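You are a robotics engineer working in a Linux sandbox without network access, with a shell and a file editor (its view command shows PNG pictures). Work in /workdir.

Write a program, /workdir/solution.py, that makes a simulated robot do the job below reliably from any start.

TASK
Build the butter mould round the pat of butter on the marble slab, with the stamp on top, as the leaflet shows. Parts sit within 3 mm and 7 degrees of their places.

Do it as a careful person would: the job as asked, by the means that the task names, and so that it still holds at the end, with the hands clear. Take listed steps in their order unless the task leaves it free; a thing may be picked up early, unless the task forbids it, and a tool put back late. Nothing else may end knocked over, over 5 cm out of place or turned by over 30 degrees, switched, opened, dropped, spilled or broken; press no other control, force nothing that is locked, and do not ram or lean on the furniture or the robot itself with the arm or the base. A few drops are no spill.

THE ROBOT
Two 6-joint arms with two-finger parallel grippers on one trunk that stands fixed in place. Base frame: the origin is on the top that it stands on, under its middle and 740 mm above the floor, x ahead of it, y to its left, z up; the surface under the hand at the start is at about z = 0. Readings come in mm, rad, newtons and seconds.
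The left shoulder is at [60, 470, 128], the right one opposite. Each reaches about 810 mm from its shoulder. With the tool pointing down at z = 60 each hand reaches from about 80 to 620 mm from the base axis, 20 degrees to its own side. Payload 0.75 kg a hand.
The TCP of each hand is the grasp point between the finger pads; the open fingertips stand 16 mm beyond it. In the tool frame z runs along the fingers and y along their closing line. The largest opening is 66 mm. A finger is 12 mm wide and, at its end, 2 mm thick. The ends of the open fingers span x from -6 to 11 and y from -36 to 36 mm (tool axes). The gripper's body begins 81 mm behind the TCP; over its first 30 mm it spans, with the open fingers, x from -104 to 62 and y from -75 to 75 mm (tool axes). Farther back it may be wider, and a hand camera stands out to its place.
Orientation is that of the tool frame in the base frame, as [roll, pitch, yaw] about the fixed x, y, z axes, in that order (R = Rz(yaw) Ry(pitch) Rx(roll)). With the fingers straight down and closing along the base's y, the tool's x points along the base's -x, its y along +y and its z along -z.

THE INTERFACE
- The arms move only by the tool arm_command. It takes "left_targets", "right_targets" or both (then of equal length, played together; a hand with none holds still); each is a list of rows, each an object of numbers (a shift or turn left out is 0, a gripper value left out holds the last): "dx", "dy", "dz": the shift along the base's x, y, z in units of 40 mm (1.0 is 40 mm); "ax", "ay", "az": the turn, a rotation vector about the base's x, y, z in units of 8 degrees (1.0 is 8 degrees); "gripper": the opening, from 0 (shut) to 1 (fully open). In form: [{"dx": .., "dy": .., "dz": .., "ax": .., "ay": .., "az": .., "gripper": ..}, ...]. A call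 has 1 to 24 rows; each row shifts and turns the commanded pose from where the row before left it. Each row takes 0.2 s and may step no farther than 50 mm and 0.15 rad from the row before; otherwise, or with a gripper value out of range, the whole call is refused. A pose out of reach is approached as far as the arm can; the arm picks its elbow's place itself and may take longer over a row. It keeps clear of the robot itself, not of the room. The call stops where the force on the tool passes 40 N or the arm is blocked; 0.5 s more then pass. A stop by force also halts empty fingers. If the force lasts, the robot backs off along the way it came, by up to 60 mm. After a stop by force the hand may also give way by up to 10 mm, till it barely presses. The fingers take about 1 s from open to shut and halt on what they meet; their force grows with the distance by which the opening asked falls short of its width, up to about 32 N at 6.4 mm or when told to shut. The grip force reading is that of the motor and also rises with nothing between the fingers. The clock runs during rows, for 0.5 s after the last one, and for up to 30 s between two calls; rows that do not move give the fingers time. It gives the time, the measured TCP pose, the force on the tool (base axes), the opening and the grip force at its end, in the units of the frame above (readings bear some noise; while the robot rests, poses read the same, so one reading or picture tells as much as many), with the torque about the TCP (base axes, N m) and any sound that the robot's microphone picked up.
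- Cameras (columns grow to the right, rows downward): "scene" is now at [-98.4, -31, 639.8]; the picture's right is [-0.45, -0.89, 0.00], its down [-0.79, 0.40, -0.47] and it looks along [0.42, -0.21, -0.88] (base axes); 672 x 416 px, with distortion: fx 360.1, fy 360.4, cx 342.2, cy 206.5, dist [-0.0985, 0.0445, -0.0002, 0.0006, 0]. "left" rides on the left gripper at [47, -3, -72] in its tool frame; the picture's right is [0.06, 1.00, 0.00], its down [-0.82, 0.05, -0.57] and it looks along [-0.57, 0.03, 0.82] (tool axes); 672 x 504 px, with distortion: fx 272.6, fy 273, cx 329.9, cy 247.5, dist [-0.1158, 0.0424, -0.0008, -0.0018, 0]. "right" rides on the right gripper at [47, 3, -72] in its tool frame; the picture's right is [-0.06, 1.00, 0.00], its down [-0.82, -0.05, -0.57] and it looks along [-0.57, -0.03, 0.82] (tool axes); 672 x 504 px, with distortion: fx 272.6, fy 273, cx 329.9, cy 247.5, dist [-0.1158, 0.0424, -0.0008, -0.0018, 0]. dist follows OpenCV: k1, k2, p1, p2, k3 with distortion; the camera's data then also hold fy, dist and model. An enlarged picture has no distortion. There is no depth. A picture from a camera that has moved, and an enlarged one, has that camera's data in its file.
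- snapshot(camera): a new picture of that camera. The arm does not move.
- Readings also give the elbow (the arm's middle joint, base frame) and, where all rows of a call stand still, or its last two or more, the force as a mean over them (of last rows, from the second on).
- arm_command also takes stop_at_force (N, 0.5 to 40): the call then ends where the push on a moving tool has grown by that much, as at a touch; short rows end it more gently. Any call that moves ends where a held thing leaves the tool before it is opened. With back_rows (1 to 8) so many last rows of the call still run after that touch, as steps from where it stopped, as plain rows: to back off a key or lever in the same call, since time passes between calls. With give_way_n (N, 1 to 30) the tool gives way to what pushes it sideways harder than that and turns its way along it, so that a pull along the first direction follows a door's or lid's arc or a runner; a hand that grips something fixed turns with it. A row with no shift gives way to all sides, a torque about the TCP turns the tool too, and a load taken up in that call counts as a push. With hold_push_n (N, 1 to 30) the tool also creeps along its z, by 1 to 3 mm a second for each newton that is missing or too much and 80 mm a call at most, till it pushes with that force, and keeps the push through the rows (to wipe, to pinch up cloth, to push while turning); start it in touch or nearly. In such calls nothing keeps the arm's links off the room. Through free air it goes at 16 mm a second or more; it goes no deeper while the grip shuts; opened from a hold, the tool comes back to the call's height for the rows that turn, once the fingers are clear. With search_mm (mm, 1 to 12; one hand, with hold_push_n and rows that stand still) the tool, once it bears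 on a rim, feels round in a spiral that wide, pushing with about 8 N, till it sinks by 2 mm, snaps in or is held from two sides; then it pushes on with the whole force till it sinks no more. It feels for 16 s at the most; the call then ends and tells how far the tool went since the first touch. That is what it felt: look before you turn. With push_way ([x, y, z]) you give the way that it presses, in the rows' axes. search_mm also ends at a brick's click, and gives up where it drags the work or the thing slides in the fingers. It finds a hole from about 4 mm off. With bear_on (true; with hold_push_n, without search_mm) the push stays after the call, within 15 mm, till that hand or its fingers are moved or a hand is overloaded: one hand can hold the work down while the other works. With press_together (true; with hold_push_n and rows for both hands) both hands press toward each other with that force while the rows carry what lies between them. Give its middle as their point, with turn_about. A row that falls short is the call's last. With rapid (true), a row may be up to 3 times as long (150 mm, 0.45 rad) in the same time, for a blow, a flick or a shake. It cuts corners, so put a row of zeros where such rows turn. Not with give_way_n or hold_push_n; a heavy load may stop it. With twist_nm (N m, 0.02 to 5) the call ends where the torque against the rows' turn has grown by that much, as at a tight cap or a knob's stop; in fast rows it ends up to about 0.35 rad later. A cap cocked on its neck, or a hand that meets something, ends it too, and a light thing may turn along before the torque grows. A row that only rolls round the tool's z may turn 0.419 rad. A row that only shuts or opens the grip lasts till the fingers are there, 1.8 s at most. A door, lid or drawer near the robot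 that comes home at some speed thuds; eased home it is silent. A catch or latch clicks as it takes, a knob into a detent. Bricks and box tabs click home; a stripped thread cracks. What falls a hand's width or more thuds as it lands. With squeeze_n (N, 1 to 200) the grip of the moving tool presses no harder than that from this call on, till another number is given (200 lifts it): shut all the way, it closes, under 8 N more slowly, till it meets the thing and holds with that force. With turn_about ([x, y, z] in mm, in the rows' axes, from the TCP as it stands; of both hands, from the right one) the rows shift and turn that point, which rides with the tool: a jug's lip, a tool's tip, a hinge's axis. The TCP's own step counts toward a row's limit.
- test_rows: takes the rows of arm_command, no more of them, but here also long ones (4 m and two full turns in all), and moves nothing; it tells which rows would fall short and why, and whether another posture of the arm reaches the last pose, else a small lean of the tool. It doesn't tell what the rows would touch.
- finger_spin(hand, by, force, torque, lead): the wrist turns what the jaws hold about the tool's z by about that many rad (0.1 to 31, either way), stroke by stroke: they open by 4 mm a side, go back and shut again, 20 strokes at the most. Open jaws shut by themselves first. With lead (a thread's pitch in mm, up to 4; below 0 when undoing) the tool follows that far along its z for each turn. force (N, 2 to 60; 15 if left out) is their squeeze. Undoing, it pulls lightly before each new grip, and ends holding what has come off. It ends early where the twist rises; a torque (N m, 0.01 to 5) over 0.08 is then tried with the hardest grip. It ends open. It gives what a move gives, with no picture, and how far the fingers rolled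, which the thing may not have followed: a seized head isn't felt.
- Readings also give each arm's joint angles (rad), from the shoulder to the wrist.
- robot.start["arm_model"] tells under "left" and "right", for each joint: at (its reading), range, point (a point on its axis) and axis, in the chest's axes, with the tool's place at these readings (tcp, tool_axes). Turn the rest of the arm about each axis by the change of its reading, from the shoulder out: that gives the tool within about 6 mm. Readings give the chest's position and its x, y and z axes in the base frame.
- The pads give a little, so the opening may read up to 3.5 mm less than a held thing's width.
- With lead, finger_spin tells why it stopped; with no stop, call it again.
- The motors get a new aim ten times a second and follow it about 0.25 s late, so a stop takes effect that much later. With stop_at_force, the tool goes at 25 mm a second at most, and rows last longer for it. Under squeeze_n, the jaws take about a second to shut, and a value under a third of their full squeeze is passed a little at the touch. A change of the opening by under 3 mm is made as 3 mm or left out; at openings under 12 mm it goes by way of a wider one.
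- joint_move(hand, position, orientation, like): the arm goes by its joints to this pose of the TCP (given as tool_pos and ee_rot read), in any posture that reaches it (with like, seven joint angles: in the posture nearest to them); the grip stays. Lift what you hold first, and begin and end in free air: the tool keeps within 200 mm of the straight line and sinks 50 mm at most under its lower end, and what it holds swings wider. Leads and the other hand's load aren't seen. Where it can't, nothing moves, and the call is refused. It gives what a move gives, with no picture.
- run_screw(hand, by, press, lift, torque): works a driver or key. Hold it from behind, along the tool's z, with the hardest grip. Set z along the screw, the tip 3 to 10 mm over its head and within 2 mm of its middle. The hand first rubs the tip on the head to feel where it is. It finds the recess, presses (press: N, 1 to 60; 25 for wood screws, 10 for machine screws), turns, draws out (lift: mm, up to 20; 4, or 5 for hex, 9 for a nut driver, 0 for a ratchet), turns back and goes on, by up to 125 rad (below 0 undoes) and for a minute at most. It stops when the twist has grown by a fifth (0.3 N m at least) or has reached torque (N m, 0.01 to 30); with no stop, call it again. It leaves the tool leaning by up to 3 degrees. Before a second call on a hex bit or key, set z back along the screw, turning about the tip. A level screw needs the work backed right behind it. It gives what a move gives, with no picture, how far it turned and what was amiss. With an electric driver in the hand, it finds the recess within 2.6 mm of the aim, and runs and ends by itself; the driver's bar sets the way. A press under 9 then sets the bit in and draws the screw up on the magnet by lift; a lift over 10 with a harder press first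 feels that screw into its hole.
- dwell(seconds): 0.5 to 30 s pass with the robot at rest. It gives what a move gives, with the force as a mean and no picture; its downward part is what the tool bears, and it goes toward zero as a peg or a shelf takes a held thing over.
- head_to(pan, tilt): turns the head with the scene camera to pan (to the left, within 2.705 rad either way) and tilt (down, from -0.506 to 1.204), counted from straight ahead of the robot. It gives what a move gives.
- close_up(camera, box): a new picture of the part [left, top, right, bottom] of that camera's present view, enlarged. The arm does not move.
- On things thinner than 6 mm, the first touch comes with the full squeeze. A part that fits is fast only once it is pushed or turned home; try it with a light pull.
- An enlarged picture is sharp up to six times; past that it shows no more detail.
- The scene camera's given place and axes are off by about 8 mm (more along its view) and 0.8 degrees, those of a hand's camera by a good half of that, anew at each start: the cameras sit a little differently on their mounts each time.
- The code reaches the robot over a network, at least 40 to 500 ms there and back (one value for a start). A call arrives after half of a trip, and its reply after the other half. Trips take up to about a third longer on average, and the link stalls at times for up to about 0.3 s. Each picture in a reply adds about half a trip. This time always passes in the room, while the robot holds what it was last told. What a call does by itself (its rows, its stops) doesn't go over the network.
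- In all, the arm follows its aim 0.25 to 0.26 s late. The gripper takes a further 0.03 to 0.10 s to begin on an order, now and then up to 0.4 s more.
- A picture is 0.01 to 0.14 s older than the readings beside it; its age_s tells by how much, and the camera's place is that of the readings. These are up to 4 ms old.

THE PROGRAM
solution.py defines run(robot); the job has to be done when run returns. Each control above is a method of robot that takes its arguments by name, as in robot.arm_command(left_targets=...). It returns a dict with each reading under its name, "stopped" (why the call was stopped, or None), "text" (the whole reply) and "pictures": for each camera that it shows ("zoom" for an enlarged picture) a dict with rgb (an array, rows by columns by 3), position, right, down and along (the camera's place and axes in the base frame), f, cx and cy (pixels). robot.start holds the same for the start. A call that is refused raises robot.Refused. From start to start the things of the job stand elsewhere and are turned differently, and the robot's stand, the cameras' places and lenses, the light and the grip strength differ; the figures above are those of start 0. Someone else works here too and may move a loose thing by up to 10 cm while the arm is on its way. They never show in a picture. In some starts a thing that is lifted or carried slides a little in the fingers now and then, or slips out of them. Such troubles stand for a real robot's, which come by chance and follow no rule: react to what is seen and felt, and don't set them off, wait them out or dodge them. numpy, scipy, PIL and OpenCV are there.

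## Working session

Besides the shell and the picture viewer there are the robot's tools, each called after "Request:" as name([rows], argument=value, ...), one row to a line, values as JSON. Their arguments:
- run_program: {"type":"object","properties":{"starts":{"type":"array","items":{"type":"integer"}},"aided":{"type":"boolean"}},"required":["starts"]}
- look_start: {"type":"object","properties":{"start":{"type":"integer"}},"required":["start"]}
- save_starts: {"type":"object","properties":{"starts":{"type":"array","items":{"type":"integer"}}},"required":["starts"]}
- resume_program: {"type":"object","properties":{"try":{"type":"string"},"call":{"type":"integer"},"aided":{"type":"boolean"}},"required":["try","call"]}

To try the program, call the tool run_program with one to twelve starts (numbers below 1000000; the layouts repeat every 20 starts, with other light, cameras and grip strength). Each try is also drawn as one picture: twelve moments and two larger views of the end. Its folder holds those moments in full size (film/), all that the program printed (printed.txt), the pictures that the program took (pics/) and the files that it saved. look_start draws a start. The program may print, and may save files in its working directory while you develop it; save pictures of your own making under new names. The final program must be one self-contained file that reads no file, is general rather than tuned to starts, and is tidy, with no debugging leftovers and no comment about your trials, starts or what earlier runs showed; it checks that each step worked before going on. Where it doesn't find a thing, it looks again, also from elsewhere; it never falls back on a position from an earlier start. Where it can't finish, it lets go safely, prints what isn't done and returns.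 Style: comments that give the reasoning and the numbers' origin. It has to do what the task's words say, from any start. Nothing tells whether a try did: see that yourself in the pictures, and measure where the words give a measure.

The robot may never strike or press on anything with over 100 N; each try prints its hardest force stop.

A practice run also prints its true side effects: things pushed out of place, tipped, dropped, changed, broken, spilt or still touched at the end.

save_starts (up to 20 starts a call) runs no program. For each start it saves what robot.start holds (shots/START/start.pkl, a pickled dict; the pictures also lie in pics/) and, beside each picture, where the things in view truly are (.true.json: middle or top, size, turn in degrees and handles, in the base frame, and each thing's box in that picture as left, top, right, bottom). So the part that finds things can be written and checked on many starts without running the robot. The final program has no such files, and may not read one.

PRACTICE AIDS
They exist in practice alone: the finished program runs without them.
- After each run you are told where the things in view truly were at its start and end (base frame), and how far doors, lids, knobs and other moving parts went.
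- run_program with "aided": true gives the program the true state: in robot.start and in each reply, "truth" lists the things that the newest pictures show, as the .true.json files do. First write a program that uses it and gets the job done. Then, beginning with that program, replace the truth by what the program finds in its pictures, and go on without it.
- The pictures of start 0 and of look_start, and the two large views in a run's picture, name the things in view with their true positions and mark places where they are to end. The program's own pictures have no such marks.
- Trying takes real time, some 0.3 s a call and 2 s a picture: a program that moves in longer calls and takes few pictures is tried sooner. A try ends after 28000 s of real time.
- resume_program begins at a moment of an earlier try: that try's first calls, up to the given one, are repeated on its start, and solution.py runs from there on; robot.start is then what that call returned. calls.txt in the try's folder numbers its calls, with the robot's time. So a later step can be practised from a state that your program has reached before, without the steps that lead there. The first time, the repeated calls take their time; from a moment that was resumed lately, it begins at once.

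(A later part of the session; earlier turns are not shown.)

Request:
run_program(starts=[0,1,2,3,4,5,6,7,9,11,13,14], aided=true)

```text
start 0: the program ran to its end; ended at 835 s after 603 calls; force stops 0; side effects: none; picture: runs/019_start0/film.png
truly, at the start (base frame, mm): grooved marble slab middle [236.0, -100.0, 12.0], turned -46.0 degrees; long mould side middle [302.0, -314.0, 39.0], turned -117.0 degrees; short mould end middle [213.0, 155.0, 41.0], turned -79.0 degrees; long mould side middle [352.0, -339.0, 39.0], turned -117.0 degrees; short mould end middle [223.0, 102.0, 41.0], turned -79.0 degrees; pat of butter middle [394.0, 97.0, 22.0], turned -96.0 degrees; butter stamp middle [391.0, -198.0, 28.0], turned 88.0 degrees; butter dish middle [394.0, 97.0, 6.0], turned -100.0 degrees; small slotted block middle [218.0, 129.0, 10.0], turned -79.0 degrees; long slotted block middle [327.0, -327.0, 10.0], turned -117.0 degrees; leaflet middle [566.0, -101.0, 133.0], turned -89.0 degrees
truly, at the end (base frame, mm): grooved marble slab middle [235.0, -100.0, 12.0], turned -46.0 degrees; long mould side middle [213.0, -121.0, 45.0], turned -46.0 degrees; short mould end middle [204.0, -67.0, 57.0], turned 134.0 degrees; long mould side middle [256.0, -79.0, 45.0], turned 134.0 degrees; short mould end middle [267.0, -132.0, 57.0], turned 134.0 degrees; pat of butter middle [235.0, -99.0, 42.0], turned -46.0 degrees; butter stamp middle [235.0, -101.0, 88.0], turned 134.0 degrees; long slotted block middle [327.0, -326.0, 10.0], turned -117.0 degrees; small slotted block middle [218.0, 129.0, 10.0], turned -79.0 degrees; butter dish middle [394.0, 97.0, 6.0], turned -100.0 degrees; leaflet middle [566.0, -101.0, 133.0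], turned -89.0 degrees
Looking again: the long side does not go in
Looking again: the long side does not go in
The mould is built.
1136.1070420742035

start 1: the program ran to its end; ended at 420 s after 287 calls; force stops 0; side effects: none; picture: runs/019_start1/film.png
truly, at the start (base frame, mm): grooved marble slab middle [231.0, -95.0, 12.0], turned -91.0 degrees; long mould side middle [185.0, -309.0, 39.0], turned -88.0 degrees; short mould end middle [161.0, 120.0, 41.0], turned -100.0 degrees; long mould side middle [241.0, -307.0, 39.0], turned -88.0 degrees; short mould end middle [152.0, 67.0, 41.0], turned -100.0 degrees; pat of butter middle [304.0, 139.0, 22.0], turned -72.0 degrees; butter stamp middle [351.0, -147.0, 28.0], turned -80.0 degrees; butter dish middle [304.0, 139.0, 6.0], turned -76.0 degrees; small slotted block middle [157.0, 94.0, 10.0], turned -100.0 degrees; leaflet middle [530.0, -184.0, 133.0], turned -96.0 degrees; long slotted block middle [213.0, -308.0, 10.0], turned -88.0 degrees
truly, at the end (base frame, mm): grooved marble slab middle [231.0, -95.0, 12.0], turned -91.0 degrees; long mould side middle [201.0, -94.0, 45.0], turned -91.0 degrees; short mould end middle [232.0, -50.0, 57.0], turned 89.0 degrees; long mould side middle [262.0, -95.0, 45.0], turned 89.0 degrees; short mould end middle [230.0, -139.0, 57.0], turned -91.0 degrees; pat of butter middle [232.0, -95.0, 42.0], turned -92.0 degrees; butter stamp middle [231.0, -94.0, 88.0], turned 89.0 degrees; long slotted block middle [210.0, -309.0, 10.0], turned -88.0 degrees; leaflet middle [530.0, -184.0, 133.0], turned -96.0 degrees; butter dish middle [304.0, 139.0, 6.0], turned -76.0 degrees; small slotted block middle [156.0, 92.0,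 10.0], turned -100.0 degrees
The mould is built.
642.789627790451

start 2: the program ran to its end; ended at 645 s after 631 calls; force stops 0; side effects: none; picture: runs/019_start2/film.png
truly, at the start (base frame, mm): grooved marble slab middle [287.0, -39.0, 12.0], turned 163.0 degrees; long mould side middle [381.0, -289.0, 39.0], turned -80.0 degrees; short mould end middle [167.0, 147.0, 41.0], turned -51.0 degrees; long mould side middle [436.0, -279.0, 39.0], turned -80.0 degrees; short mould end middle [201.0, 105.0, 41.0], turned -51.0 degrees; pat of butter middle [446.0, 146.0, 22.0], turned -82.0 degrees; butter stamp middle [76.0, -152.0, 28.0], turned 32.0 degrees; long slotted block middle [408.0, -284.0, 10.0], turned -80.0 degrees; small slotted block middle [184.0, 126.0, 10.0], turned -51.0 degrees; butter dish middle [446.0, 146.0, 6.0], turned -86.0 degrees; leaflet middle [618.0, -146.0, 133.0], turned -92.0 degrees
truly, at the end (base frame, mm): grooved marble slab middle [287.0, -38.0, 12.0], turned 163.0 degrees; long mould side middle [278.0, -68.0, 45.0], turned -17.0 degrees; short mould end middle [244.0, -25.0, 57.0], turned -17.0 degrees; long mould side middle [296.0, -9.0, 45.0], turned 163.0 degrees; short mould end middle [329.0, -52.0, 57.0], turned -17.0 degrees; pat of butter middle [285.0, -40.0, 42.0], turned -18.0 degrees; butter stamp middle [286.0, -38.0, 88.0], turned -17.0 degrees; long slotted block middle [406.0, -285.0, 10.0], turned -80.0 degrees; small slotted block middle [184.0, 126.0, 10.0], turned -51.0 degrees; butter dish middle [446.0, 146.0, 6.0], turned -86.0 degrees; leaflet middle [618.0, -146.0, 133.0], turned -92.0 degrees
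Looking again: the long side does not go in
Looking again: the long side does not go in
The mould is built.
1010.8719577789307

start 3: the program ran to its end; ended at 538 s after 415 calls; force stops 0; side effects: none; picture: runs/019_start3/film.png
truly, at the start (base frame, mm): grooved marble slab middle [219.0, 13.0, 12.0], turned -84.0 degrees; long mould side middle [354.0, -116.0, 39.0], turned -59.0 degrees; short mould end middle [177.0, 226.0, 41.0], turned -79.0 degrees; long mould side middle [402.0, -87.0, 39.0], turned -59.0 degrees; short mould end middle [187.0, 173.0, 41.0], turned -79.0 degrees; pat of butter middle [373.0, 209.0, 22.0], turned -105.0 degrees; butter stamp middle [155.0, -205.0, 28.0], turned 103.0 degrees; long slotted block middle [378.0, -101.0, 10.0], turned -59.0 degrees; butter dish middle [373.0, 209.0, 6.0], turned -109.0 degrees; leaflet middle [585.0, -35.0, 133.0], turned -98.0 degrees; small slotted block middle [182.0, 200.0, 10.0], turned -79.0 degrees
truly, at the end (base frame, mm): grooved marble slab middle [219.0, 13.0, 12.0], turned -84.0 degrees; long mould side middle [326.0, -31.0, 28.0], turned -3.0 degrees; short mould end middle [177.0, 226.0, 41.0], turned -79.0 degrees; long mould side middle [189.0, 9.0, 45.0], turned -84.0 degrees; short mould end middle [187.0, 173.0, 41.0], turned -79.0 degrees; pat of butter middle [219.0, 14.0, 42.0], turned -84.0 degrees; butter stamp middle [155.0, -205.0, 28.0], turned 103.0 degrees; butter dish middle [373.0, 209.0, 6.0], turned -109.0 degrees; small slotted block middle [182.0, 200.0, 10.0], turned -79.0 degrees; long slotted block middle [377.0, -102.0, 10.0], turned -59.0 degrees
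Looking again: the right arm stopped: stopped in row 11 (right hand): the held thing left the tool; the commanded pose is now the measured one
Looking again: not found: long side
Looking again: not found: long side
Looking again: not found: long side
Looking again: not found: long side
Looking again: not found: long side
Looking again: not found: long side
Looking again: not found: long side
772.0340847969055

start 4: the program ran to its end; ended at 1098 s after 767 calls; force stops 0; side effects: none; picture: runs/019_start4/film.png
truly, at the start (base frame, mm): grooved marble slab middle [209.0, -59.0, 12.0], turned -31.0 degrees; long mould side middle [234.0, -259.0, 39.0], turned -94.0 degrees; short mould end middle [177.0, 193.0, 41.0], turned -78.0 degrees; long mould side middle [289.0, -263.0, 39.0], turned -94.0 degrees; short mould end middle [188.0, 140.0, 41.0], turned -78.0 degrees; pat of butter middle [298.0, 159.0, 22.0], turned -71.0 degrees; butter stamp middle [118.0, -232.0, 28.0], turned -32.0 degrees; butter dish middle [298.0, 159.0, 6.0], turned -75.0 degrees; long slotted block middle [262.0, -261.0, 10.0], turned -94.0 degrees; leaflet middle [524.0, 18.0, 133.0], turned -99.0 degrees; small slotted block middle [183.0, 167.0, 10.0], turned -78.0 degrees
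truly, at the end (base frame, mm): grooved marble slab middle [209.0, -59.0, 12.0], turned -31.0 degrees; long mould side middle [193.0, -85.0, 45.0], turned -31.0 degrees; short mould end middle [170.0, -35.0, 57.0], turned -31.0 degrees; long mould side middle [224.0, -33.0, 45.0], turned 149.0 degrees; short mould end middle [247.0, -82.0, 57.0], turned 149.0 degrees; pat of butter middle [208.0, -60.0, 42.0], turned 149.0 degrees; butter stamp middle [208.0, -59.0, 88.0], turned -31.0 degrees; long slotted block middle [259.0, -261.0, 10.0], turned -94.0 degrees; butter dish middle [297.0, 159.0, 6.0], turned -75.0 degrees; small slotted block middle [182.0, 168.0, 10.0], turned -78.0 degrees
Looking again: the long side does not go in
Looking again: the long side does not go in
Looking again: the right hand does not get to where it should
The mould is built.
1445.188845872879

start 5: the program ran to its end; ended at 413 s after 281 calls; force stops 0; side effects: none; picture: runs/019_start5/film.png
truly, at the start (base frame, mm): grooved marble slab middle [159.0, 62.0, 12.0], turned -86.0 degrees; long mould side middle [201.0, -136.0, 39.0], turned -103.0 degrees; short mould end middle [36.0, 189.0, 41.0], turned -99.0 degrees; long mould side middle [256.0, -149.0, 39.0], turned -103.0 degrees; short mould end middle [28.0, 136.0, 41.0], turned -99.0 degrees; pat of butter middle [291.0, 240.0, 22.0], turned -85.0 degrees; butter stamp middle [46.0, -109.0, 28.0], turned -92.0 degrees; butter dish middle [291.0, 240.0, 6.0], turned -89.0 degrees; long slotted block middle [229.0, -142.0, 10.0], turned -103.0 degrees; leaflet middle [482.0, -1.0, 133.0], turned -94.0 degrees; small slotted block middle [32.0, 163.0, 10.0], turned -99.0 degrees
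truly, at the end (base frame, mm): grooved marble slab middle [159.0, 62.0, 12.0], turned -86.0 degrees; long mould side middle [189.0, 64.0, 45.0], turned 94.0 degrees; short mould end middle [155.0, 107.0, 57.0], turned -86.0 degrees; long mould side middle [128.0, 60.0, 45.0], turned -86.0 degrees; short mould end middle [162.0, 17.0, 57.0], turned -86.0 degrees; pat of butter middle [158.0, 63.0, 42.0], turned -86.0 degrees; butter stamp middle [158.0, 61.0, 88.0], turned -86.0 degrees; butter dish middle [291.0, 240.0, 6.0], turned -89.0 degrees; long slotted block middle [228.0, -142.0, 10.0], turned -103.0 degrees; small slotted block middle [32.0, 165.0, 10.0], turned -99.0 degrees
The mould is built.
634.3117370605469

start 6: the program ran to its end; ended at 290 s after 203 calls; force stops 0; side effects: none; picture: runs/019_start6/film.png
truly, at the start (base frame, mm): grooved marble slab middle [207.0, -8.0, 12.0], turned -81.0 degrees; long mould side middle [245.0, -209.0, 39.0], turned -106.0 degrees; short mould end middle [41.0, 157.0, 41.0], turned -108.0 degrees; long mould side middle [298.0, -224.0, 39.0], turned -106.0 degrees; short mould end middle [24.0, 105.0, 41.0], turned -108.0 degrees; pat of butter middle [248.0, 203.0, 22.0], turned -104.0 degrees; butter stamp middle [30.0, -119.0, 28.0], turned 176.0 degrees; leaflet middle [467.0, -92.0, 133.0], turned -92.0 degrees; butter dish middle [248.0, 203.0, 6.0], turned -108.0 degrees; long slotted block middle [272.0, -217.0, 10.0], turned -106.0 degrees; small slotted block middle [32.0, 131.0, 10.0], turned -108.0 degrees
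truly, at the end (base frame, mm): grooved marble slab middle [207.0, -8.0, 12.0], turned -81.0 degrees; long mould side middle [177.0, -14.0, 45.0], turned -80.0 degrees; short mould end middle [41.0, 157.0, 41.0], turned -108.0 degrees; long mould side middle [245.0, 0.0, 55.0], turned 97.0 degrees; short mould end middle [24.0, 105.0, 41.0], turned -108.0 degrees; pat of butter middle [206.0, -6.0, 42.0], turned -81.0 degrees; butter stamp middle [30.0, -119.0, 28.0], turned 176.0 degrees; leaflet middle [467.0, -92.0, 133.0], turned -92.0 degrees; long slotted block middle [271.0, -217.0, 10.0], turned -106.0 degrees; butter dish middle [248.0, 203.0, 6.0], turned -108.0 degrees; small slotted block middle [32.0, 131.0, 10.0], turned -108.0 degrees
Looking again: the right arm stopped: stopped in row 9 (right hand): the held thing left the tool; the commanded pose is now the measured one
Looking again: not seen where expected: long side
Looking again: not seen where expected: long side
Looking again: not seen where expected: long side
Looking again: not seen where expected: long side
Looking again: not seen where expected: the hand
Looking again: not seen where expected: long side
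Looking again: not seen where expected: long side
444.6125707626343

start 7: the program ran to its end; ended at 439 s after 298 calls; force stops 0; side effects: none; picture: runs/019_start7/film.png
truly, at the start (base frame, mm): grooved marble slab middle [351.0, -48.0, 12.0], turned -129.0 degrees; long mould side middle [406.0, -248.0, 39.0], turned -114.0 degrees; short mould end middle [174.0, 141.0, 41.0], turned -114.0 degrees; long mould side middle [458.0, -271.0, 39.0], turned -114.0 degrees; short mould end middle [152.0, 91.0, 41.0], turned -114.0 degrees; pat of butter middle [432.0, 172.0, 22.0], turned -102.0 degrees; butter stamp middle [133.0, -172.0, 28.0], turned 35.0 degrees; butter dish middle [432.0, 172.0, 6.0], turned -106.0 degrees; small slotted block middle [163.0, 116.0, 10.0], turned -114.0 degrees; long slotted block middle [432.0, -260.0, 10.0], turned -114.0 degrees; leaflet middle [630.0, -131.0, 133.0], turned -91.0 degrees
truly, at the end (base frame, mm): grooved marble slab middle [351.0, -48.0, 12.0], turned -129.0 degrees; long mould side middle [328.0, -28.0, 45.0], turned -129.0 degrees; short mould end middle [379.0, -13.0, 57.0], turned -129.0 degrees; long mould side middle [375.0, -67.0, 45.0], turned 51.0 degrees; short mould end middle [322.0, -82.0, 57.0], turned -129.0 degrees; pat of butter middle [351.0, -49.0, 42.0], turned -129.0 degrees; butter stamp middle [351.0, -47.0, 88.0], turned 51.0 degrees; long slotted block middle [429.0, -259.0, 10.0], turned -113.0 degrees; butter dish middle [432.0, 172.0, 6.0], turned -106.0 degrees; small slotted block middle [163.0, 118.0, 10.0], turned -114.0 degrees
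The mould is built.
634.0902628898621

start 9: the program crashed; ended at 429 s after 344 calls; force stops 0; side effects: bm stamp is still touched; picture: runs/019_start9/film.png
truly, at the start (base frame, mm): grooved marble slab middle [332.0, -47.0, 12.0], turned -20.0 degrees; long mould side middle [345.0, -236.0, 39.0], turned -84.0 degrees; short mould end middle [300.0, 178.0, 41.0], turned -103.0 degrees; long mould side middle [401.0, -230.0, 39.0], turned -84.0 degrees; short mould end middle [288.0, 125.0, 41.0], turned -103.0 degrees; pat of butter middle [444.0, 134.0, 22.0], turned -85.0 degrees; butter stamp middle [89.0, -240.0, 28.0], turned -20.0 degrees; small slotted block middle [294.0, 152.0, 10.0], turned -103.0 degrees; butter dish middle [444.0, 134.0, 6.0], turned -89.0 degrees; long slotted block middle [373.0, -233.0, 10.0], turned -84.0 degrees; leaflet middle [638.0, 9.0, 133.0], turned -85.0 degrees
truly, at the end (base frame, mm): grooved marble slab middle [332.0, -47.0, 12.0], turned -20.0 degrees; long mould side middle [321.0, -76.0, 45.0], turned -20.0 degrees; short mould end middle [290.0, -32.0, 57.0], turned 160.0 degrees; long mould side middle [342.0, -18.0, 45.0], turned 160.0 degrees; short mould end middle [374.0, -63.0, 57.0], turned 161.0 degrees; pat of butter middle [331.0, -48.0, 42.0], turned -20.0 degrees; butter stamp middle [88.0, -239.0, 69.0], turned -21.0 degrees; long slotted block middle [372.0, -234.0, 10.0], turned -84.0 degrees; small slotted block middle [294.0, 152.0, 10.0], turned -104.0 degrees; butter dish middle [444.0, 134.0, 6.0], turned -89.0 degrees
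Traceback (most recent call last):
  File "solution.py", line 9, in run
    i_job.run(robot)
    ~~~~~~~~~^^^^^^^
  File "/workdir/dev/i_job.py", line 383, in run
    job.work()
    ~~~~~~~~^^
  File "/workdir/dev/i_job.py", line 338, in work
    self.pick(plan)
    ~~~~~~~~~^^^^^^
  File "/workdir/dev/i_job.py", line 142, in pick
    world.look(arm, [thing])
    ~~~~~~~~~~^^^^^^^^^^^^^^
  File "/workdir/dev/g_world.py", line 129, in look
    good, total = np.sum([fit.support(b, views[0], 0.6) for b in near if b is not arm.load], 0)
    ^^^^^^^^^^^
TypeError: cannot unpack non-iterable numpy.float64 object

start 11: the program ran to its end; ended at 510 s after 408 calls; force stops 0; side effects: none; picture: runs/019_start11/film.png
truly, at the start (base frame, mm): grooved marble slab middle [235.0, -19.0, 12.0], turned -23.0 degrees; long mould side middle [302.0, -229.0, 39.0], turned -73.0 degrees; short mould end middle [216.0, 201.0, 41.0], turned -75.0 degrees; long mould side middle [356.0, -213.0, 39.0], turned -73.0 degrees; short mould end middle [230.0, 149.0, 41.0], turned -75.0 degrees; pat of butter middle [380.0, 194.0, 22.0], turned -61.0 degrees; butter stamp middle [119.0, -184.0, 28.0], turned 48.0 degrees; small slotted block middle [223.0, 175.0, 10.0], turned -75.0 degrees; butter dish middle [380.0, 194.0, 6.0], turned -65.0 degrees; long slotted block middle [329.0, -221.0, 10.0], turned -73.0 degrees; leaflet middle [581.0, -85.0, 133.0], turned -91.0 degrees
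truly, at the end (base frame, mm): grooved marble slab middle [235.0, -19.0, 12.0], turned -23.0 degrees; long mould side middle [223.0, -47.0, 45.0], turned -23.0 degrees; short mould end middle [194.0, -1.0, 57.0], turned 157.0 degrees; long mould side middle [247.0, 9.0, 45.0], turned 157.0 degrees; short mould end middle [276.0, -36.0, 57.0], turned 157.0 degrees; pat of butter middle [235.0, -19.0, 42.0], turned -22.0 degrees; butter stamp middle [234.0, -19.0, 88.0], turned -23.0 degrees; long slotted block middle [314.0, -225.0, 10.0], turned -73.0 degrees; butter dish middle [380.0, 194.0, 6.0], turned -65.0 degrees; small slotted block middle [222.0, 178.0, 10.0], turned -75.0 degrees
Looking again: not seen where expected: long side
Looking again: the long side does not go in
Looking again: not seen where expected: stamp
The mould is built.
803.5716023445129

start 13: the program ran to its end; ended at 556 s after 389 calls; force stops 0; side effects: none; picture: runs/019_start13/film.png
truly, at the start (base frame, mm): grooved marble slab middle [224.0, -8.0, 12.0], turned -102.0 degrees; long mould side middle [314.0, -190.0, 39.0], turned -94.0 degrees; short mould end middle [221.0, 196.0, 41.0], turned -82.0 degrees; long mould side middle [370.0, -194.0, 39.0], turned -94.0 degrees; short mould end middle [229.0, 142.0, 41.0], turned -82.0 degrees; pat of butter middle [337.0, 185.0, 22.0], turned -86.0 degrees; butter stamp middle [197.0, -209.0, 28.0], turned 103.0 degrees; long slotted block middle [342.0, -192.0, 10.0], turned -94.0 degrees; leaflet middle [513.0, 4.0, 133.0], turned -92.0 degrees; small slotted block middle [225.0, 169.0, 10.0], turned -82.0 degrees; butter dish middle [337.0, 185.0, 6.0], turned -90.0 degrees
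truly, at the end (base frame, mm): grooved marble slab middle [224.0, -8.0, 12.0], turned -102.0 degrees; long mould side middle [194.0, -2.0, 45.0], turned -102.0 degrees; short mould end middle [214.0, -53.0, 57.0], turned 78.0 degrees; long mould side middle [253.0, -15.0, 45.0], turned 78.0 degrees; short mould end middle [232.0, 36.0, 57.0], turned -102.0 degrees; pat of butter middle [225.0, -8.0, 42.0], turned -100.0 degrees; butter stamp middle [223.0, -8.0, 88.0], turned 79.0 degrees; long slotted block middle [339.0, -192.0, 10.0], turned -94.0 degrees; butter dish middle [337.0, 185.0, 6.0], turned -90.0 degrees; small slotted block middle [225.0, 171.0, 10.0], turned -82.0 degrees
The mould is built.
802.9949111938477

start 14: the program ran to its end; ended at 503 s after 299 calls; force stops 0; side effects: none; picture: runs/019_start14/film.png
truly, at the start (base frame, mm): grooved marble slab middle [242.0, -50.0, 12.0], turned 125.0 degrees; long mould side middle [248.0, -279.0, 39.0], turned -96.0 degrees; short mould end middle [241.0, 169.0, 41.0], turned -71.0 degrees; long mould side middle [304.0, -285.0, 39.0], turned -96.0 degrees; short mould end middle [259.0, 118.0, 41.0], turned -71.0 degrees; pat of butter middle [369.0, 184.0, 22.0], turned -91.0 degrees; butter stamp middle [151.0, -238.0, 28.0], turned 108.0 degrees; small slotted block middle [250.0, 144.0, 10.0], turned -71.0 degrees; butter dish middle [369.0, 184.0, 6.0], turned -95.0 degrees; long slotted block middle [276.0, -282.0, 10.0], turned -96.0 degrees; leaflet middle [555.0, -173.0, 133.0], turned -88.0 degrees
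truly, at the end (base frame, mm): grooved marble slab middle [242.0, -50.0, 12.0], turned 125.0 degrees; long mould side middle [217.0, -68.0, 45.0], turned -55.0 degrees; short mould end middle [216.0, -14.0, 57.0], turned -55.0 degrees; long mould side middle [267.0, -33.0, 45.0], turned 125.0 degrees; short mould end middle [268.0, -88.0, 57.0], turned -55.0 degrees; pat of butter middle [241.0, -50.0, 42.0], turned -54.0 degrees; butter stamp middle [242.0, -51.0, 88.0], turned 125.0 degrees; long slotted block middle [274.0, -282.0, 10.0], turned -96.0 degrees; butter dish middle [369.0, 184.0, 6.0], turned -95.0 degrees; small slotted block middle [250.0, 144.0, 10.0], turned -71.0 degrees; leaflet middle [555.0, -173.0, 133.0], turned -88.0 degrees
The mould is built.
690.34943318367
```

```bash
cd /workdir; python3 /tmp/score.py 019; grep -n -E "PLAN|entry|AGAIN|SETBACK|steer|in hand|seat" runs/019_start0/log.txt | sed -n 1,110p | cut -c1-170
```

```text
019_start0 604 butter:1.0/0 stamp:1.0/0 side+:1.0/0 side-:0.2/0 end+:0.8/0 end-:0.7/0 again 13 absent 0 setb 2
019_start1 288 butter:1.0/1 stamp:1.0/0 side+:0.7/0 side-:0.7/0 end+:1.0/0 end-:0.2/0 again 0 absent 0 setb 0
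019_start11 409 butter:0.0/1 stamp:1.0/0 side+:0.1/0 side-:0.1/0 end+:0.7/0 end-:0.6/0 again 5 absent 6 setb 3
019_start13 390 butter:1.0/2 stamp:1.0/1 side+:1.1/0 side-:0.4/0 end+:1.2/0 end-:1.4/0 again 0 absent 0 setb 0
019_start14 300 butter:1.0/1 stamp:1.0/0 side+:0.5/0 side-:0.5/0 end+:0.9/0 end-:1.2/0 again 1 absent 0 setb 0
019_start2 632 butter:2.8/1 stamp:1.0/0 side+:0.8/0 side-:0.2/0 end+:0.2/0 end-:1.3/0 again 14 absent 0 setb 2
019_start3 416 butter:1.0/0 stamp:- side+:- side-:0.9/0 end+:- end-:- again 1 absent 0 setb 8
019_start4 768 butter:1.4/0 stamp:1.0/0 side+:0.7/0 side-:0.3/0 end+:0.6/0 end-:0.9/0 again 13 absent 0 setb 3
019_start5 282 butter:1.4/0 stamp:1.4/0 side+:0.4/0 side-:0.6/0 end+:0.2/0 end-:0.9/0 again 0 absent 0 setb 0
019_start6 204 butter:2.2/0 stamp:- side+:13.1/2 side-:1.2/1 end+:- end-:- again 0 absent 13 setb 8
019_start7 299 butter:1.0/0 stamp:1.0/0 side+:0.4/0 side-:1.1/0 end+:1.2/0 end-:0.3/0 again 2 absent 0 setb 0
019_start9 345 butter:1.4/0 stamp:- side+:0.5/0 side-:0.7/0 end+:0.7/1 end-:0.5/0 again 5 absent 0 setb 0
22:[14] PLAN pat of butter left 1.3 True [232.18 -98.65  24.  ]
27:[21] steer [-0.55  0.11 -1.97 -0.15 -0.2   0.44]
30:[24] steer [-0.62  1.01 -0.73 -0.39  0.07  0.1 ]
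34:[28] in hand [-0.18  0.03 -0.57 -0.77  1.62 -0.81]
42:[35] steer [ 0.51  1.45  0.32  0.46 -0.08 -0.15]
47:[39] steer [-0.63 -0.19  0.72  0.12  0.43  0.02]
52:[46] PLAN pat of butter right 0.2 True [232.15 -98.78  24.01]
58:[54] steer [-2.76 -0.6  -0.25  0.12  0.55 -0.3 ]
61:[57] steer [-1.14 -0.09 -0.81  0.65  0.4  -0.11]
65:[61] in hand [-2.02  1.   -1.07  0.76  4.52 -0.77]
72:[67] steer [ 0.5  -0.16  0.43 -0.29 -1.2   0.25]
77:[71] steer [ 0.73 -0.   -0.27 -0.23  0.38  0.3 ]
82:[78] PLAN long side right 0.3 True [ 210.42 -120.21   14.05]
87:[85] steer [-0.1  -0.16  3.25  0.07  0.15 -0.14]
90:[88] steer [ 0.68  0.55 -0.21 -0.09  0.06 -0.06]
94:[92] in hand [ 1.63 -0.06 -0.14 -0.66 -0.13 -0.12]
102:[98] steer [-0.98  1.46  3.94  0.55  0.72  0.24]
107:[102] steer [ 1.1  -1.09 -1.03 -0.5  -0.62  0.06]
109:[106] entry 2 [ 5.09 -2.02 16.61  8.28 -5.89  0.21] past [-6.49  1.42] depth 0.7 [0. 0. 0.]
111:[109] entry 2 [ 4.74 -2.06 16.31  8.41 -5.78  0.23] past [-6.13  1.48] depth 0.9 [ 0.   0.  -1.2]
113:[112] entry 2 [ 4.59 -2.23 15.94  8.53 -5.52  0.31] past [-5.96  1.75] depth 1.0 [ 0.   0.  -2.4]
115:[115] entry 2 [ 4.34 -1.86 15.97  8.73 -5.58  0.6 ] past [-5.75  1.69] depth 1.1 [ 0.   0.  -3.6]
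116:[115] AGAIN
122:[123] steer [-0.51 -0.81 -1.78 -0.33 -0.04 -0.07]
124:[127] entry 2 [ 3.39 -1.4  15.83  8.43 -5.55  0.21] past [-4.75  0.83] depth 1.2 [0. 0. 0.]
126:[130] entry 2 [ 3.58 -0.76 15.18  8.66 -5.58 -0.09] past [-4.91 -0.17] depth 1.8 [ 0.   0.  -1.2]
128:[133] entry 2 [ 3.63 -0.66 15.2   8.72 -5.68 -0.13] past [-4.98 -0.33] depth 1.9 [ 0.   0.  -2.4]
131:[136] entry 2 [ 4.36 -0.4  12.44  8.75 -5.42 -0.36] past [-5.65 -0.83] depth 4.4 [ 0.   0.  -3.6]
132:[136] AGAIN
136:[142] steer [ 0.54 -0.61 -1.79 -0.05 -0.29  0.38]
138:[146] entry 2 [ 3.04 -1.97 16.08  8.69 -5.88  0.14] past [-4.44  1.27] depth 1.3 [0. 0. 0.]
140:[149] entry 2 [ 3.2  -2.16 16.41  8.67 -6.    0.13] past [-4.61  1.43] depth 1.1 [ 0.   0.  -1.2]
142:[152] entry 2 [ 3.39 -2.51 16.07  8.5  -5.6  -0.26] past [-4.71  1.39] depth 0.9 [ 0.   0.  -2.4]
144:[155] entry 2 [ 3.43 -2.48 16.    8.47 -5.52 -0.23] past [-4.74  1.41] depth 0.9 [ 0.   0.  -3.6]
145:[155] AGAIN
150:[162] steer [-1.23 -0.54 -0.6  -0.11  0.11  0.26]
152:[166] entry 2 [ 5.9  -2.08 15.79  8.41 -5.83 -0.38] past [-7.24  0.82] depth 1.5 [0. 0. 0.]
154:[169] entry 2 [ 5.78 -2.04 15.82  8.54 -5.79 -0.2 ] past [-7.13  0.97] depth 1.4 [ 0.   0.  -1.2]
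156:[172] entry 2 [ 5.79 -2.31 15.5   8.53 -5.55 -0.51] past [-7.09  0.92] depth 1.4 [ 0.   0.  -2.4]
158:[175] entry 2 [ 5.83 -2.03 14.79  8.63 -5.04 -0.34] past [-7.09  0.87] depth 1.6 [ 0.   0.  -3.6]
159:[175] AGAIN
164:[182] steer [ 0.9   0.68  0.89 -0.05 -0.34  0.08]
166:[186] entry 2 [ 3.95 -0.7  15.95  8.83 -6.07  0.07] past [-5.36 -0.11] depth 1.6 [0. 0. 0.]
168:[189] entry 2 [ 3.56 -0.4  14.7   8.75 -5.66 -0.29] past [-4.89 -0.77] depth 2.4 [ 0.   0.  -1.2]
170:[192] entry 2 [ 3.88 -1.16 15.2   8.59 -5.95 -0.7 ] past [-5.2  -0.48] depth 2.2 [ 0.  -1.8 -1.2]
172:[195] entry 2 [ 3.92 -0.86 13.74  8.98 -5.33 -0.73] past [-5.18 -0.78] depth 3.0 [ 0.  -1.8 -2.4]
173:[195] AGAIN
175:[198] SETBACK the long side does not go in
184:[206] PLAN long side right 0.3 True [ 210.45 -120.1    14.07]
191:[212] steer [-1.38  0.11  3.11 -0.14  0.54  0.34]
197:[216] steer [-0.75 -0.36 -1.67 -0.22 -0.12  0.04]
199:[220] entry 2 [ 4.89 -0.62 16.01  8.64 -6.04  0.06] past [-6.3  -0.18] depth 1.5 [0. 0. 0.]
201:[223] entry 2 [ 5.04 -1.51 15.61  8.44 -5.73 -0.43] past [-6.36  0.2 ] depth 1.5 [ 0.   0.  -1.2]
203:[226] entry 2 [ 4.81 -1.26 15.57  8.51 -5.47 -0.08] past [-6.13  0.35] depth 1.3 [ 0.   0.  -2.4]
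205:[229] entry 2 [ 5.1  -0.87 15.46  8.94 -5.65 -0.27] past [-6.42 -0.28] depth 1.6 [ 0.   0.  -3.6]
206:[229] AGAIN
210:[235] steer [-0.48 -1.1  -0.99 -0.12 -0.13 -0.15]
212:[239] entry 2 [ 5.07 -1.18 15.72  8.67 -5.75 -0.12] past [-6.42  0.19] depth 1.5 [0. 0. 0.]
214:[242] entry 2 [ 4.8  -1.86 15.89  8.63 -5.9  -0.49] past [-6.14  0.46] depth 1.4 [ 0.   0.  -1.2]
216:[245] entry 2 [ 4.89 -1.91 16.04  8.67 -5.99 -0.53] past [-6.23  0.45] depth 1.4 [ 0.   0.  -2.4]
218:[248] entry 2 [ 4.29 -1.25 15.03  8.7  -5.55 -0.6 ] past [-5.58 -0.25] depth 1.9 [ 0.   0.  -3.6]
219:[248] AGAIN
223:[254] steer [ 1.14 -0.72 -0.72 -0.02 -0.1  -0.4 ]
225:[258] entry 2 [ 3.98 -0.92 15.9   8.48 -5.95  0.13] past [-5.38  0.21] depth 1.5 [0. 0. 0.]
227:[261] entry 2 [ 3.32 -0.53 15.29  8.53 -5.81 -0.26] past [-4.66 -0.61] depth 2.0 [ 0.   0.  -1.2]
229:[264] entry 2 [ 3.04 -0.64 13.57  8.35 -5.86 -0.65] past [-4.35 -0.92] depth 3.7 [ 0.   0.  -2.4]
232:[267] entry 2 [ 2.84 -0.68 12.96  8.36 -5.75 -0.77] past [-4.14 -1.  ] depth 4.2 [ 0.  -1.8 -2.4]
233:[267] AGAIN
238:[274] steer [ 1.42  0.28 -1.29 -0.11 -0.5  -0.2 ]
240:[278] entry 2 [ 4.93 -1.28 15.35  8.63 -5.78 -0.6 ] past [-6.24 -0.23] depth 1.8 [0. 0. 0.]
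242:[281] entry 2 [ 4.78 -1.06 15.16  8.53 -5.8  -0.66] past [-6.09 -0.51] depth 2.0 [ 0.   0.  -1.2]
244:[284] entry 2 [ 4.39 -0.85 13.35  8.79 -4.57 -0.73] past [-5.56 -0.72] depth 2.5 [ 0.   0.  -2.4]
246:[287] entry 2 [ 4.31 -1.43 13.98  8.73 -4.93 -1.15] past [-5.48 -0.63] depth 2.2 [ 0.  -1.8 -2.4]
248:[290] entry 3 [ 0.48 -0.39 11.08  0.59 -5.89 -0.54] past [-1.77 -0.55] depth 5.5 [ 0.  -0.9 -0. ]
250:[293] entry 3 [ 0.06 -0.33 10.54  0.46 -6.44 -0.56] past [-1.41 -0.62] depth 6.7 [-1.8 -0.9 -0. ]
252:[296] entry 3 [ 0.06 -0.28 10.5   0.09 -6.4  -0.61] past [-1.4  -0.71] depth 6.6 [-3.6 -0.9 -0. ]
254:[299] entry 3 [ 0.13 -0.3  10.57  0.08 -6.32 -0.62] past [-1.47 -0.7 ] depth 6.5 [-5.4 -2.7 -0. ]
255:[299] AGAIN
259:[305] steer [-0.07  0.28  1.95 -0.51 -0.45  0.07]
261:[309] entry 2 [ 5.06 -0.42 15.82  8.93 -6.1  -0.16] past [-6.45 -0.65] depth 1.8 [0. 0. 0.]
263:[312] entry 2 [ 5.07 -0.78 15.37  9.05 -5.48 -0.34] past [-6.37 -0.44] depth 1.6 [ 0.   0.  -1.2]
265:[315] entry 2 [ 5.16 -1.22 15.41  8.87 -5.56 -0.59] past [-6.45 -0.28] depth 1.6 [ 0.   0.  -2.4]
267:[318] entry 2 [ 4.98 -0.57 14.94  9.09 -5.23 -0.34] past [-6.25 -0.64] depth 1.7 [ 0.   0.  -3.6]
268:[318] AGAIN
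270:[321] SETBACK the long side does not go in
278:[329] PLAN long side right 0.5 True [ 210.42 -120.13   14.06]
286:[335] steer [-1.61  0.11  0.96 -0.18  0.53  0.42]
291:[339] steer [ 0.88 -0.48 -0.81 -0.19 -0.17 -0.14]
293:[343] entry 2 [ 5.25 -0.24 16.13  8.45 -6.28  0.16] past [-6.69 -0.46] depth 1.7 [0. 0. 0.]
295:[346] entry 2 [ 5.16 -0.59 15.79  8.54 -5.99 -0.12] past [-6.54 -0.4 ] depth 1.7 [ 0.   0.  -1.2]
297:[349] entry 2 [ 4.87 -0.48 15.66  8.61 -5.96 -0.16] past [-6.24 -0.55] depth 1.8 [ 0.   0.  -2.4]
299:[352] entry 2 [ 4.74 -0.34 15.52  8.72 -5.95 -0.17] past [-6.11 -0.71] depth 1.9 [ 0.   0.  -3.6]
300:[352] AGAIN
304:[358] steer [-1.16 -0.34 -0.49 -0.16 -0.02 -0.22]
306:[362] entry 2 [ 5.12 -1.64 15.6   8.48 -5.68 -0.48] past [-6.43  0.28] depth 1.5 [0. 0. 0.]
308:[365] entry 2 [ 4.88 -1.44 15.51  8.9  -5.77 -0.62] past [-6.2  -0.12] depth 1.7 [ 0.   0.  -1.2]
312:[368] entry 2 [ 4.51 -1.14 14.63  8.81 -5.35 -0.88] past [-5.75 -0.66] depth 2.1 [ 0.   0.  -2.4]
314:[371] entry 2 [ 4.51 -0.52 12.9   8.99 -4.95 -0.59] past [-5.73 -0.93] depth 3.4 [ 0.   0.  -3.6]
315:[371] AGAIN
319:[377] steer [ 0.7  -0.57 -0.26 -0.2  -0.08 -0.  ]
321:[381] entry 2 [ 4.65 -0.8  15.68  8.37 -5.7  -0.17] past [-5.99 -0.21] depth 1.4 [0. 0. 0.]
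323:[384] entry 2 [ 3.47 -0.9  15.28  8.51 -5.5  -0.31] past [-4.78 -0.26] depth 1.6 [ 0.   0.  -1.2]
325:[387] entry 2 [ 3.46 -0.62 15.13  8.64 -5.46 -0.26] past [-4.76 -0.49] depth 1.7 [ 0.   0.  -2.4]
327:[390] entry 2 [ 3.87 -0.44 12.21  8.42 -5.53 -0.59] past [-5.15 -1.03] depth 4.7 [ 0.   0.  -3.6]
328:[390] AGAIN
332:[396] steer [-0.61 -0.12  1.98 -0.03 -0.12 -0.21]
334:[400] entry 2 [ 5.44 -1.   14.45  8.8  -5.31 -0.54] past [-6.71 -0.42] depth 2.2 [0. 0. 0.]
337:[403] entry 3 [-1.04  0.36  9.73  1.   -5.87 -0.06] past [-0.29 -0.79] depth 6.9 [0. 0. 0.]
339:[406] entry 4 [-0.27 -0.34  2.47 -0.23 -2.22 -0.09] past [-0.77 -0.05] depth 5.0 [0. 0. 0.]
342:[409] seat -1.5 [ 0.43  0.12  0.37  0.37 -0.79  0.09] [0.6 5.  2.4] 9.9
```

```bash
cd /workdir; cat > /tmp/p1.py <<'E'
import re,glob,numpy as np,cv2
rows=[]
for d in sorted(glob.glob('/workdir/runs/01[89]_*')):
    cur=None
    for l in open(d+'/log.txt'):
        if 'PLAN' in l: cur=l.split('PLAN')[1].split()[0:2]
        m=re.match(r'\[(\d+)\] entry (\d) \[(.*?)\] past \[(.*?)\] depth (\S+) \[(.*?)\]',l)
        if m and cur==['long','side']:
            rows.append((d[-8:],int(m[1]),int(m[2]),*map(float,m[3].split()),*map(float,m[4].split()),float(m[5]),*map(float,m[6].split())))
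img=np.full((700,1000,3),255,np.uint8)
X=lambda p:int(500+p*120); Y=lambda d:int(80+d*90)
for p in range(-4,5): cv2.line(img,(X(p),0),(X(p),700),(220,220,220)); cv2.putText(img,str(p),(X(p),15),0,0.5,(0,0,0))
for p in range(0,7): cv2.line(img,(0,Y(p)),(1000,Y(p)),(220,220,220)); cv2.putText(img,str(p),(5,Y(p)),0,0.5,(0,0,0))
prev=None
for r in rows:
    if r[2]==2:
        pt=(X(r[10]),Y(r[11])); first=r[12:15]==(0,0,0)
        cv2.circle(img,pt,4,(0,0,255) if first else (255,0,0),-1)
        if not first and prev: cv2.line(img,prev,pt,(150,150,150))
        prev=pt
cv2.imwrite('/tmp/p1.png',img)
# per side: number of stage-2 pushes
import collections
print(collections.Counter((r[0]) for r in rows if r[2]==2))
E
python3 /tmp/p1.py
```

```text
Counter({'9_start0': 55, '9_start4': 54, '9_start2': 48, '_start11': 19, '9_start9': 19, '_start12': 13, '_start10': 8, '_start13': 6, '_start14': 6, '8_start8': 4, '9_start5': 4, '9_start7': 4, '_start16': 3, '9_start3': 3, '9_start1': 2, '9_start6': 2})
```

View /tmp/p1.png

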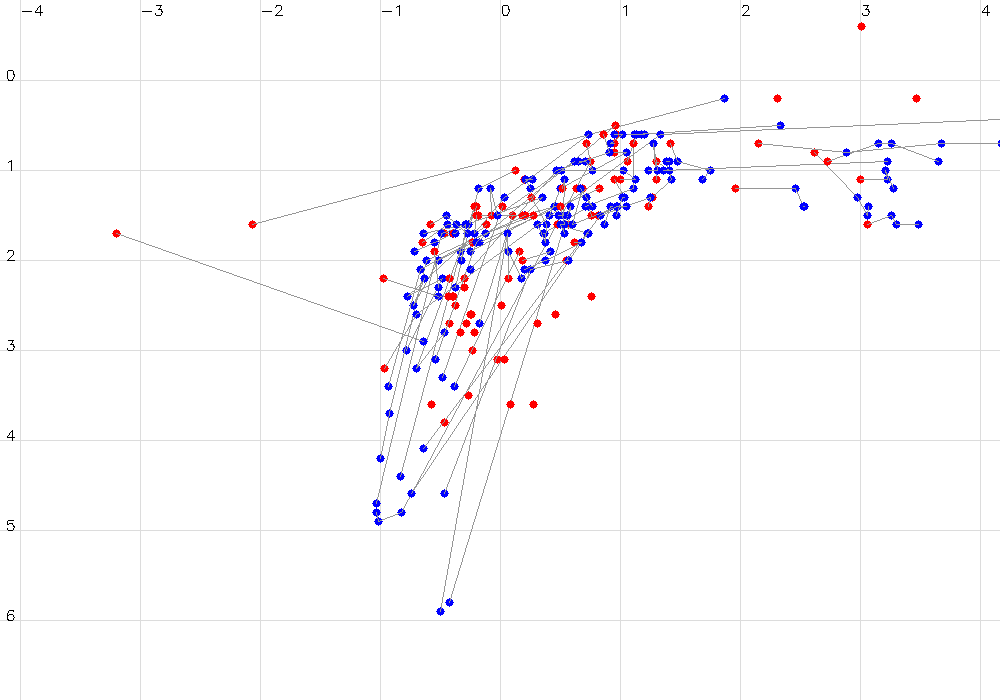

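```bash
cd /workdir; for s in 2 4 9 11 13; do echo "== $s"; grep -E "PLAN|AGAIN|SETBACK|PUT|ABSENT|in hand|down" runs/019_start$s/log.txt | cut -c1-150 | awk '/AGAIN/{n++;next} {if(n)print "   AGAIN x",n; n=0; print}'; done
```

```text
== 2
[14] PLAN pat of butter left 0.9 True [296.91 -35.2   24.  ]
[32] in hand [ 0.34 -0.15 -0.48 -1.02  0.19  0.08]
[46] down [ 0.94 -0.64  0.54 -0.32 -0.09 -0.05] [ 3.8 -9.7 -2. ]
[50] PUT pat of butter [ 2.24 -0.7   0.1   0.22 -0.5  -0.17]
[50] PLAN long side right 0.3 True [288.09 -64.47  14.01]
[66] in hand [ 0.52 -0.08  1.1  -0.67 -0.13  0.1 ]
[93] PUT long side [-0.68  0.03 -0.15  0.1   0.26 -0.13]
[93] PLAN long side right 0.6 True [305.58  -5.87  14.03]
[107] in hand [-0.03 -0.08 -0.86 -0.87  0.28 -0.34]
   AGAIN x 5
[221] SETBACK the long side does not go in
[229] PLAN long side right 0.6 True [305.67  -5.8   14.05]
   AGAIN x 5
[362] SETBACK the long side does not go in
[370] PLAN long side right 0.8 True [305.65  -5.76  14.07]
   AGAIN x 4
[490] PUT long side [ 0.82 -0.14 -0.24  0.03  0.16 -0.09]
[490] PLAN short end left 0.5 True [253.31 -22.06  24.03]
[506] in hand [ 0.54  0.03 -0.54  0.34  0.05 -0.02]
[538] PUT short end [ 1.02 -0.38 -0.37  0.36  0.14 -0.08]
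[538] PLAN short end right 1.1 True [339.77 -47.8   24.06]
[553] in hand [ 0.54  0.06 -2.67  0.07 -0.04 -0.02]
[577] PUT short end [ 0.06  0.05 -0.05  0.04 -0.13 -0.12]
[577] PLAN stamp right 0.3 True [296.78 -35.14  60.03]
[593] in hand [-0.89 -0.09  0.61 -0.37  1.84  0.37]
[624] PUT stamp [-0.14  0.06  0.01 -0.02 -0.11  0.24]
== 4
[14] PLAN pat of butter left 0.9 True [207.94 -61.32  24.  ]
[28] in hand [ 1.01 -0.25 -0.1  -0.25  2.19  0.02]
[41] down [-0.17 -1.03  0.69 -0.3   0.76  0.06] [ 0.2 -1.   0.8]
[45] PUT pat of butter [-0.24 -0.17  0.35  0.2  -0.23  0.69]
[45] PLAN long side right 0.3 True [191.49 -87.19  14.01]
[61] in hand [ 0.35 -0.11  0.34 -0.98 -0.2  -0.17]
   AGAIN x 2
[125] PUT long side [-0.85  0.31 -0.04  0.26  0.37 -0.08]
[125] PLAN long side right 0.4 True [223.93 -35.57  14.15]
[139] in hand [ 0.78 -0.09  0.18 -0.7   0.23 -0.19]
   AGAIN x 5
[246] SETBACK the long side does not go in
[254] PLAN long side right 0.7 True [224.06 -35.28  14.1 ]
   AGAIN x 5
[360] SETBACK the long side does not go in
[368] PLAN long side right 0.7 True [224.07 -35.24  14.11]
   AGAIN x 1
[420] PUT long side [ 0.83 -0.24 -0.1   0.12 -0.22  0.05]
[420] PLAN short end left 0.5 True [169.88 -37.24  24.11]
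[436] in hand [-1.07  0.04 -0.92  0.51  0.02  0.03]
[469] PUT short end [ 0.84 -0.68 -0.28  0.33  0.26 -0.07]
[469] PLAN short end left 1.5 True [246.   -85.13  24.08]
[485] in hand [-1.12 -0.11 -0.12 -0.29  0.    0.13]
[511] PUT short end [-0.91  0.28 -0.04 -0.15 -0.17 -0.38]
[511] PLAN stamp right 0.2 True [207.84 -61.35  60.13]
[526] in hand [-1.7  -0.13 -1.13 -0.31  1.49  0.02]
[557] PUT stamp [-0.85 -1.32  0.    1.34 -0.88  0.07]
[564] PLAN stamp right 0.2 True [207.83 -61.18  60.15]
[578] in hand [ 0.02 -0.04  1.7   0.1   0.42 -0.3 ]
[617] PUT stamp [ 0.39 -0.04  0.01  0.09 -0.08  0.03]
[624] PLAN stamp right 0.2 True [207.75 -61.22  60.19]
[638] in hand [-0.31 -0.11  1.13 -0.46  0.57  0.33]
[677] PUT stamp [ 0.09 -0.19  0.03  0.19 -0.36 -0.09]
[684] PLAN stamp right 0.2 True [207.73 -61.2   60.23]
[707] in hand [-3.12 -0.02 -0.85 -0.71  2.73  0.49]
[737] PUT stamp [-0.02  0.65  0.    0.   -0.    0.31]
[744] PLAN stamp right 0.2 True [207.71 -61.19  60.26]
[760] SETBACK the right hand does not get to where it should
== 9
[14] PLAN pat of butter left 1.3 True [340.06 -40.16  24.  ]
[30] in hand [-0.74 -0.08 -0.62 -0.66  1.47 -0.06]
[48] down [-0.02 -0.38  0.65 -0.06  0.02  0.04] [ 1.2 -1.5  0.7]
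[52] PUT pat of butter [ 1.11 -0.07  0.11  0.    0.06 -1.07]
[52] PLAN long side right 0.4 True [329.76 -68.89  13.99]
[69] in hand [ 0.02  0.1  -0.16  0.31  0.13  0.19]
   AGAIN x 1
[114] PUT long side [-0.72  0.14 -0.18  0.1   0.24  0.03]
[114] PLAN long side right 0.7 True [350.16 -11.36  14.06]
[129] in hand [-1.18  0.22  1.16  0.93 -0.12 -0.03]
   AGAIN x 4
[232] PUT long side [ 1.    0.2   0.04 -0.01  0.12 -0.07]
[232] PLAN short end left 0.9 True [297.55 -25.19  23.99]
[248] in hand [ 0.88 -0.13  0.64 -0.43 -0.39  0.13]
[282] PUT short end [ 0.39 -0.76  0.01 -0.41 -0.17 -1.68]
[282] PLAN short end left 3.0 True [382.48 -55.24  24.07]
[296] in hand [-2.54  0.06  1.36  0.03 -0.63  0.07]
[326] PUT short end [-0.82  0.12 -0.12 -0.29 -0.29  0.45]
[326] PLAN stamp right 0.4 True [339.78 -40.14  60.03]
== 11
[14] PLAN pat of butter left 0.4 True [234.52  -9.19  24.  ]
[31] in hand [ 0.12  0.59  0.52  0.52  0.99 -0.06]
[43] down [-0.36  0.08  1.24 -0.18 -0.1   0.29] [-0.1 -1.3  0.9]
[47] PUT pat of butter [ 0.55 -0.33  0.17  0.22  0.2   1.74]
[47] PLAN long side right 0.3 True [222.86 -37.43  14.03]
[62]   look right surprise [ 0.37 -0.05  0.12 -0.08 -0.11  0.07] slab:1/10,3/3 block:24/32,57/63 side:42/42,24/24 side:4/75,1/52 butter:12/18,0/0 stam
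[62] in hand [ 0.88 -5.27  0.93  0.28 -0.45  0.06]
[89] PUT long side [ 0.3  -0.1  -0.13  0.28  0.61  0.16]
[89] PLAN long side right 0.5 True [246.02  19.05  14.17]
[103]   look right surprise [ 0.09  3.57  1.59  0.07 -0.21  0.31] slab:5/13,10/10 block:7/65,30/38 side:0/73,77/77 side:4/6,0/0 butter:5/6,0/0 stamp:1
[103]   look right surprise [-0.55  4.41  1.03  0.28  0.   -0.09] slab:5/14,10/10 block:24/64,29/37 side:1/74,77/77 side:4/6,0/0 butter:5/6,0/0 stamp:
[103] SETBACK not seen where expected: long side
[112] PLAN long side right 0.4 True [246.13  19.01  14.17]
[115]   look right surprise [  5.75  -5.91 -15.05  -0.3   -0.23   0.01] slab:33/37,35/35 block:7/13,44/45 block:16/16,34/39 side:30/69,13/38 side:36/3
   AGAIN x 5
[210] SETBACK the long side does not go in
[218] PLAN long side right 0.4 True [246.06  19.06  14.37]
[247] PUT long side [-1.07  0.07 -0.14 -0.2   0.09 -0.02]
[247] PLAN short end left 0.3 True [192.74   8.05  24.44]
[262] in hand [ 1.44 -0.14 -0.98 -0.41  0.05  0.13]
[286] PUT short end [-0.54  0.11 -0.05 -0.84 -0.05  0.12]
[286] PLAN short end left 0.8 True [275.68 -26.57  24.28]
[300] in hand [ 0.91 -0.02  1.18  0.22 -0.09 -0.07]
[327] PUT short end [-0.85  0.36 -0.11 -0.28 -0.04  0.44]
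[327] PLAN stamp right 0.3 True [234.3   -9.33  60.41]
[343] in hand [ 1.54 -0.45 -0.29 -2.41  1.75  0.13]
[363]   look right surprise [ 0.13  0.01  0.28  0.02  0.01 -0.09] slab:51/51,45/47 block:0/0,39/39 block:25/31,29/39 side:17/17,20/20 side:43/43,26/27
[363]   look right surprise [ 0.09  0.17  0.29  0.09  0.02 -0.09] slab:51/51,45/47 block:0/0,39/39 block:25/31,29/39 side:17/17,20/20 side:42/42,27/27
[363] SETBACK not seen where expected: stamp
[370] PLAN stamp right 0.2 True [234.38  -9.17  60.42]
[401] PUT stamp [-0.42 -1.33  0.07  0.31  0.52  0.54]
== 13
[14] PLAN pat of butter left 0.4 True [221.21  -7.6   24.  ]
[28] in hand [ 0.53  0.86  0.54  0.18 -0.14  0.49]
[43] down [-0.56 -1.27  1.18 -0.32  0.38  0.15] [-0.4 -0.9  1.7]
[51] down [-0.84 -1.26 -0.36 -0.31  3.41 -0.05] [-0.9  2.5  2.5]
[59] down [ 0.01 -0.69  0.58 -0.39  0.47  0.39] [ 3.  -8.7 -2. ]
[63] PUT pat of butter [ 0.85 -0.73  0.32  0.15  0.06  1.09]
[63] PLAN long side right 0.4 True [191.19  -1.3   14.11]
[79] in hand [ 1.83 -0.12  0.17 -1.06  0.07  0.02]
[114] PUT long side [-0.85  0.13  0.14 -0.09  0.06  0.21]
[114] PLAN long side right 0.7 True [250.77 -13.88  14.25]
[129] in hand [-0.66  0.2  -0.22  0.65  0.03  0.05]
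[159] PUT long side [ 0.13 -0.2   0.08 -0.17 -0.06  0.17]
[159] PLAN short end left 0.2 True [230.2   36.52  24.27]
[174] in hand [ 0.79 -0.11  0.55 -0.13  0.13 -0.03]
[207] PUT short end [-0.63 -0.76  4.14 -0.2   0.3  -0.42]
[207] PLAN long side right 0.5 True [191.35  -1.32  14.19]
[225] in hand [ 2.09 -0.13  0.6  -1.13  0.58 -0.04]
[256] PUT long side [ 0.1   0.2  -0.07  0.35  0.14 -0.23]
[256] PLAN short end left 0.3 True [230.27  36.39  24.35]
[271] in hand [ 0.68 -0.14 -0.17 -0.45 -0.47  0.2 ]
[294] PUT short end [-0.68 -0.53 -0.18 -0.57 -0.33 -0.41]
[294] PLAN short end left 0.8 True [211.71 -51.67  24.26]
[308] in hand [ 0.43 -0.1   0.97  0.07  0.27  0.07]
[335] PUT short end [-0.44 -0.49  0.02  0.43  0.13  0.39]
[335] PLAN stamp right 0.3 True [220.95  -7.65  60.24]
[351] in hand [-0.2   0.17 -0.47  0.64  0.49 -0.02]
[382] PUT stamp [-0.6   1.04  0.08 -1.09  0.84 -0.05]
```

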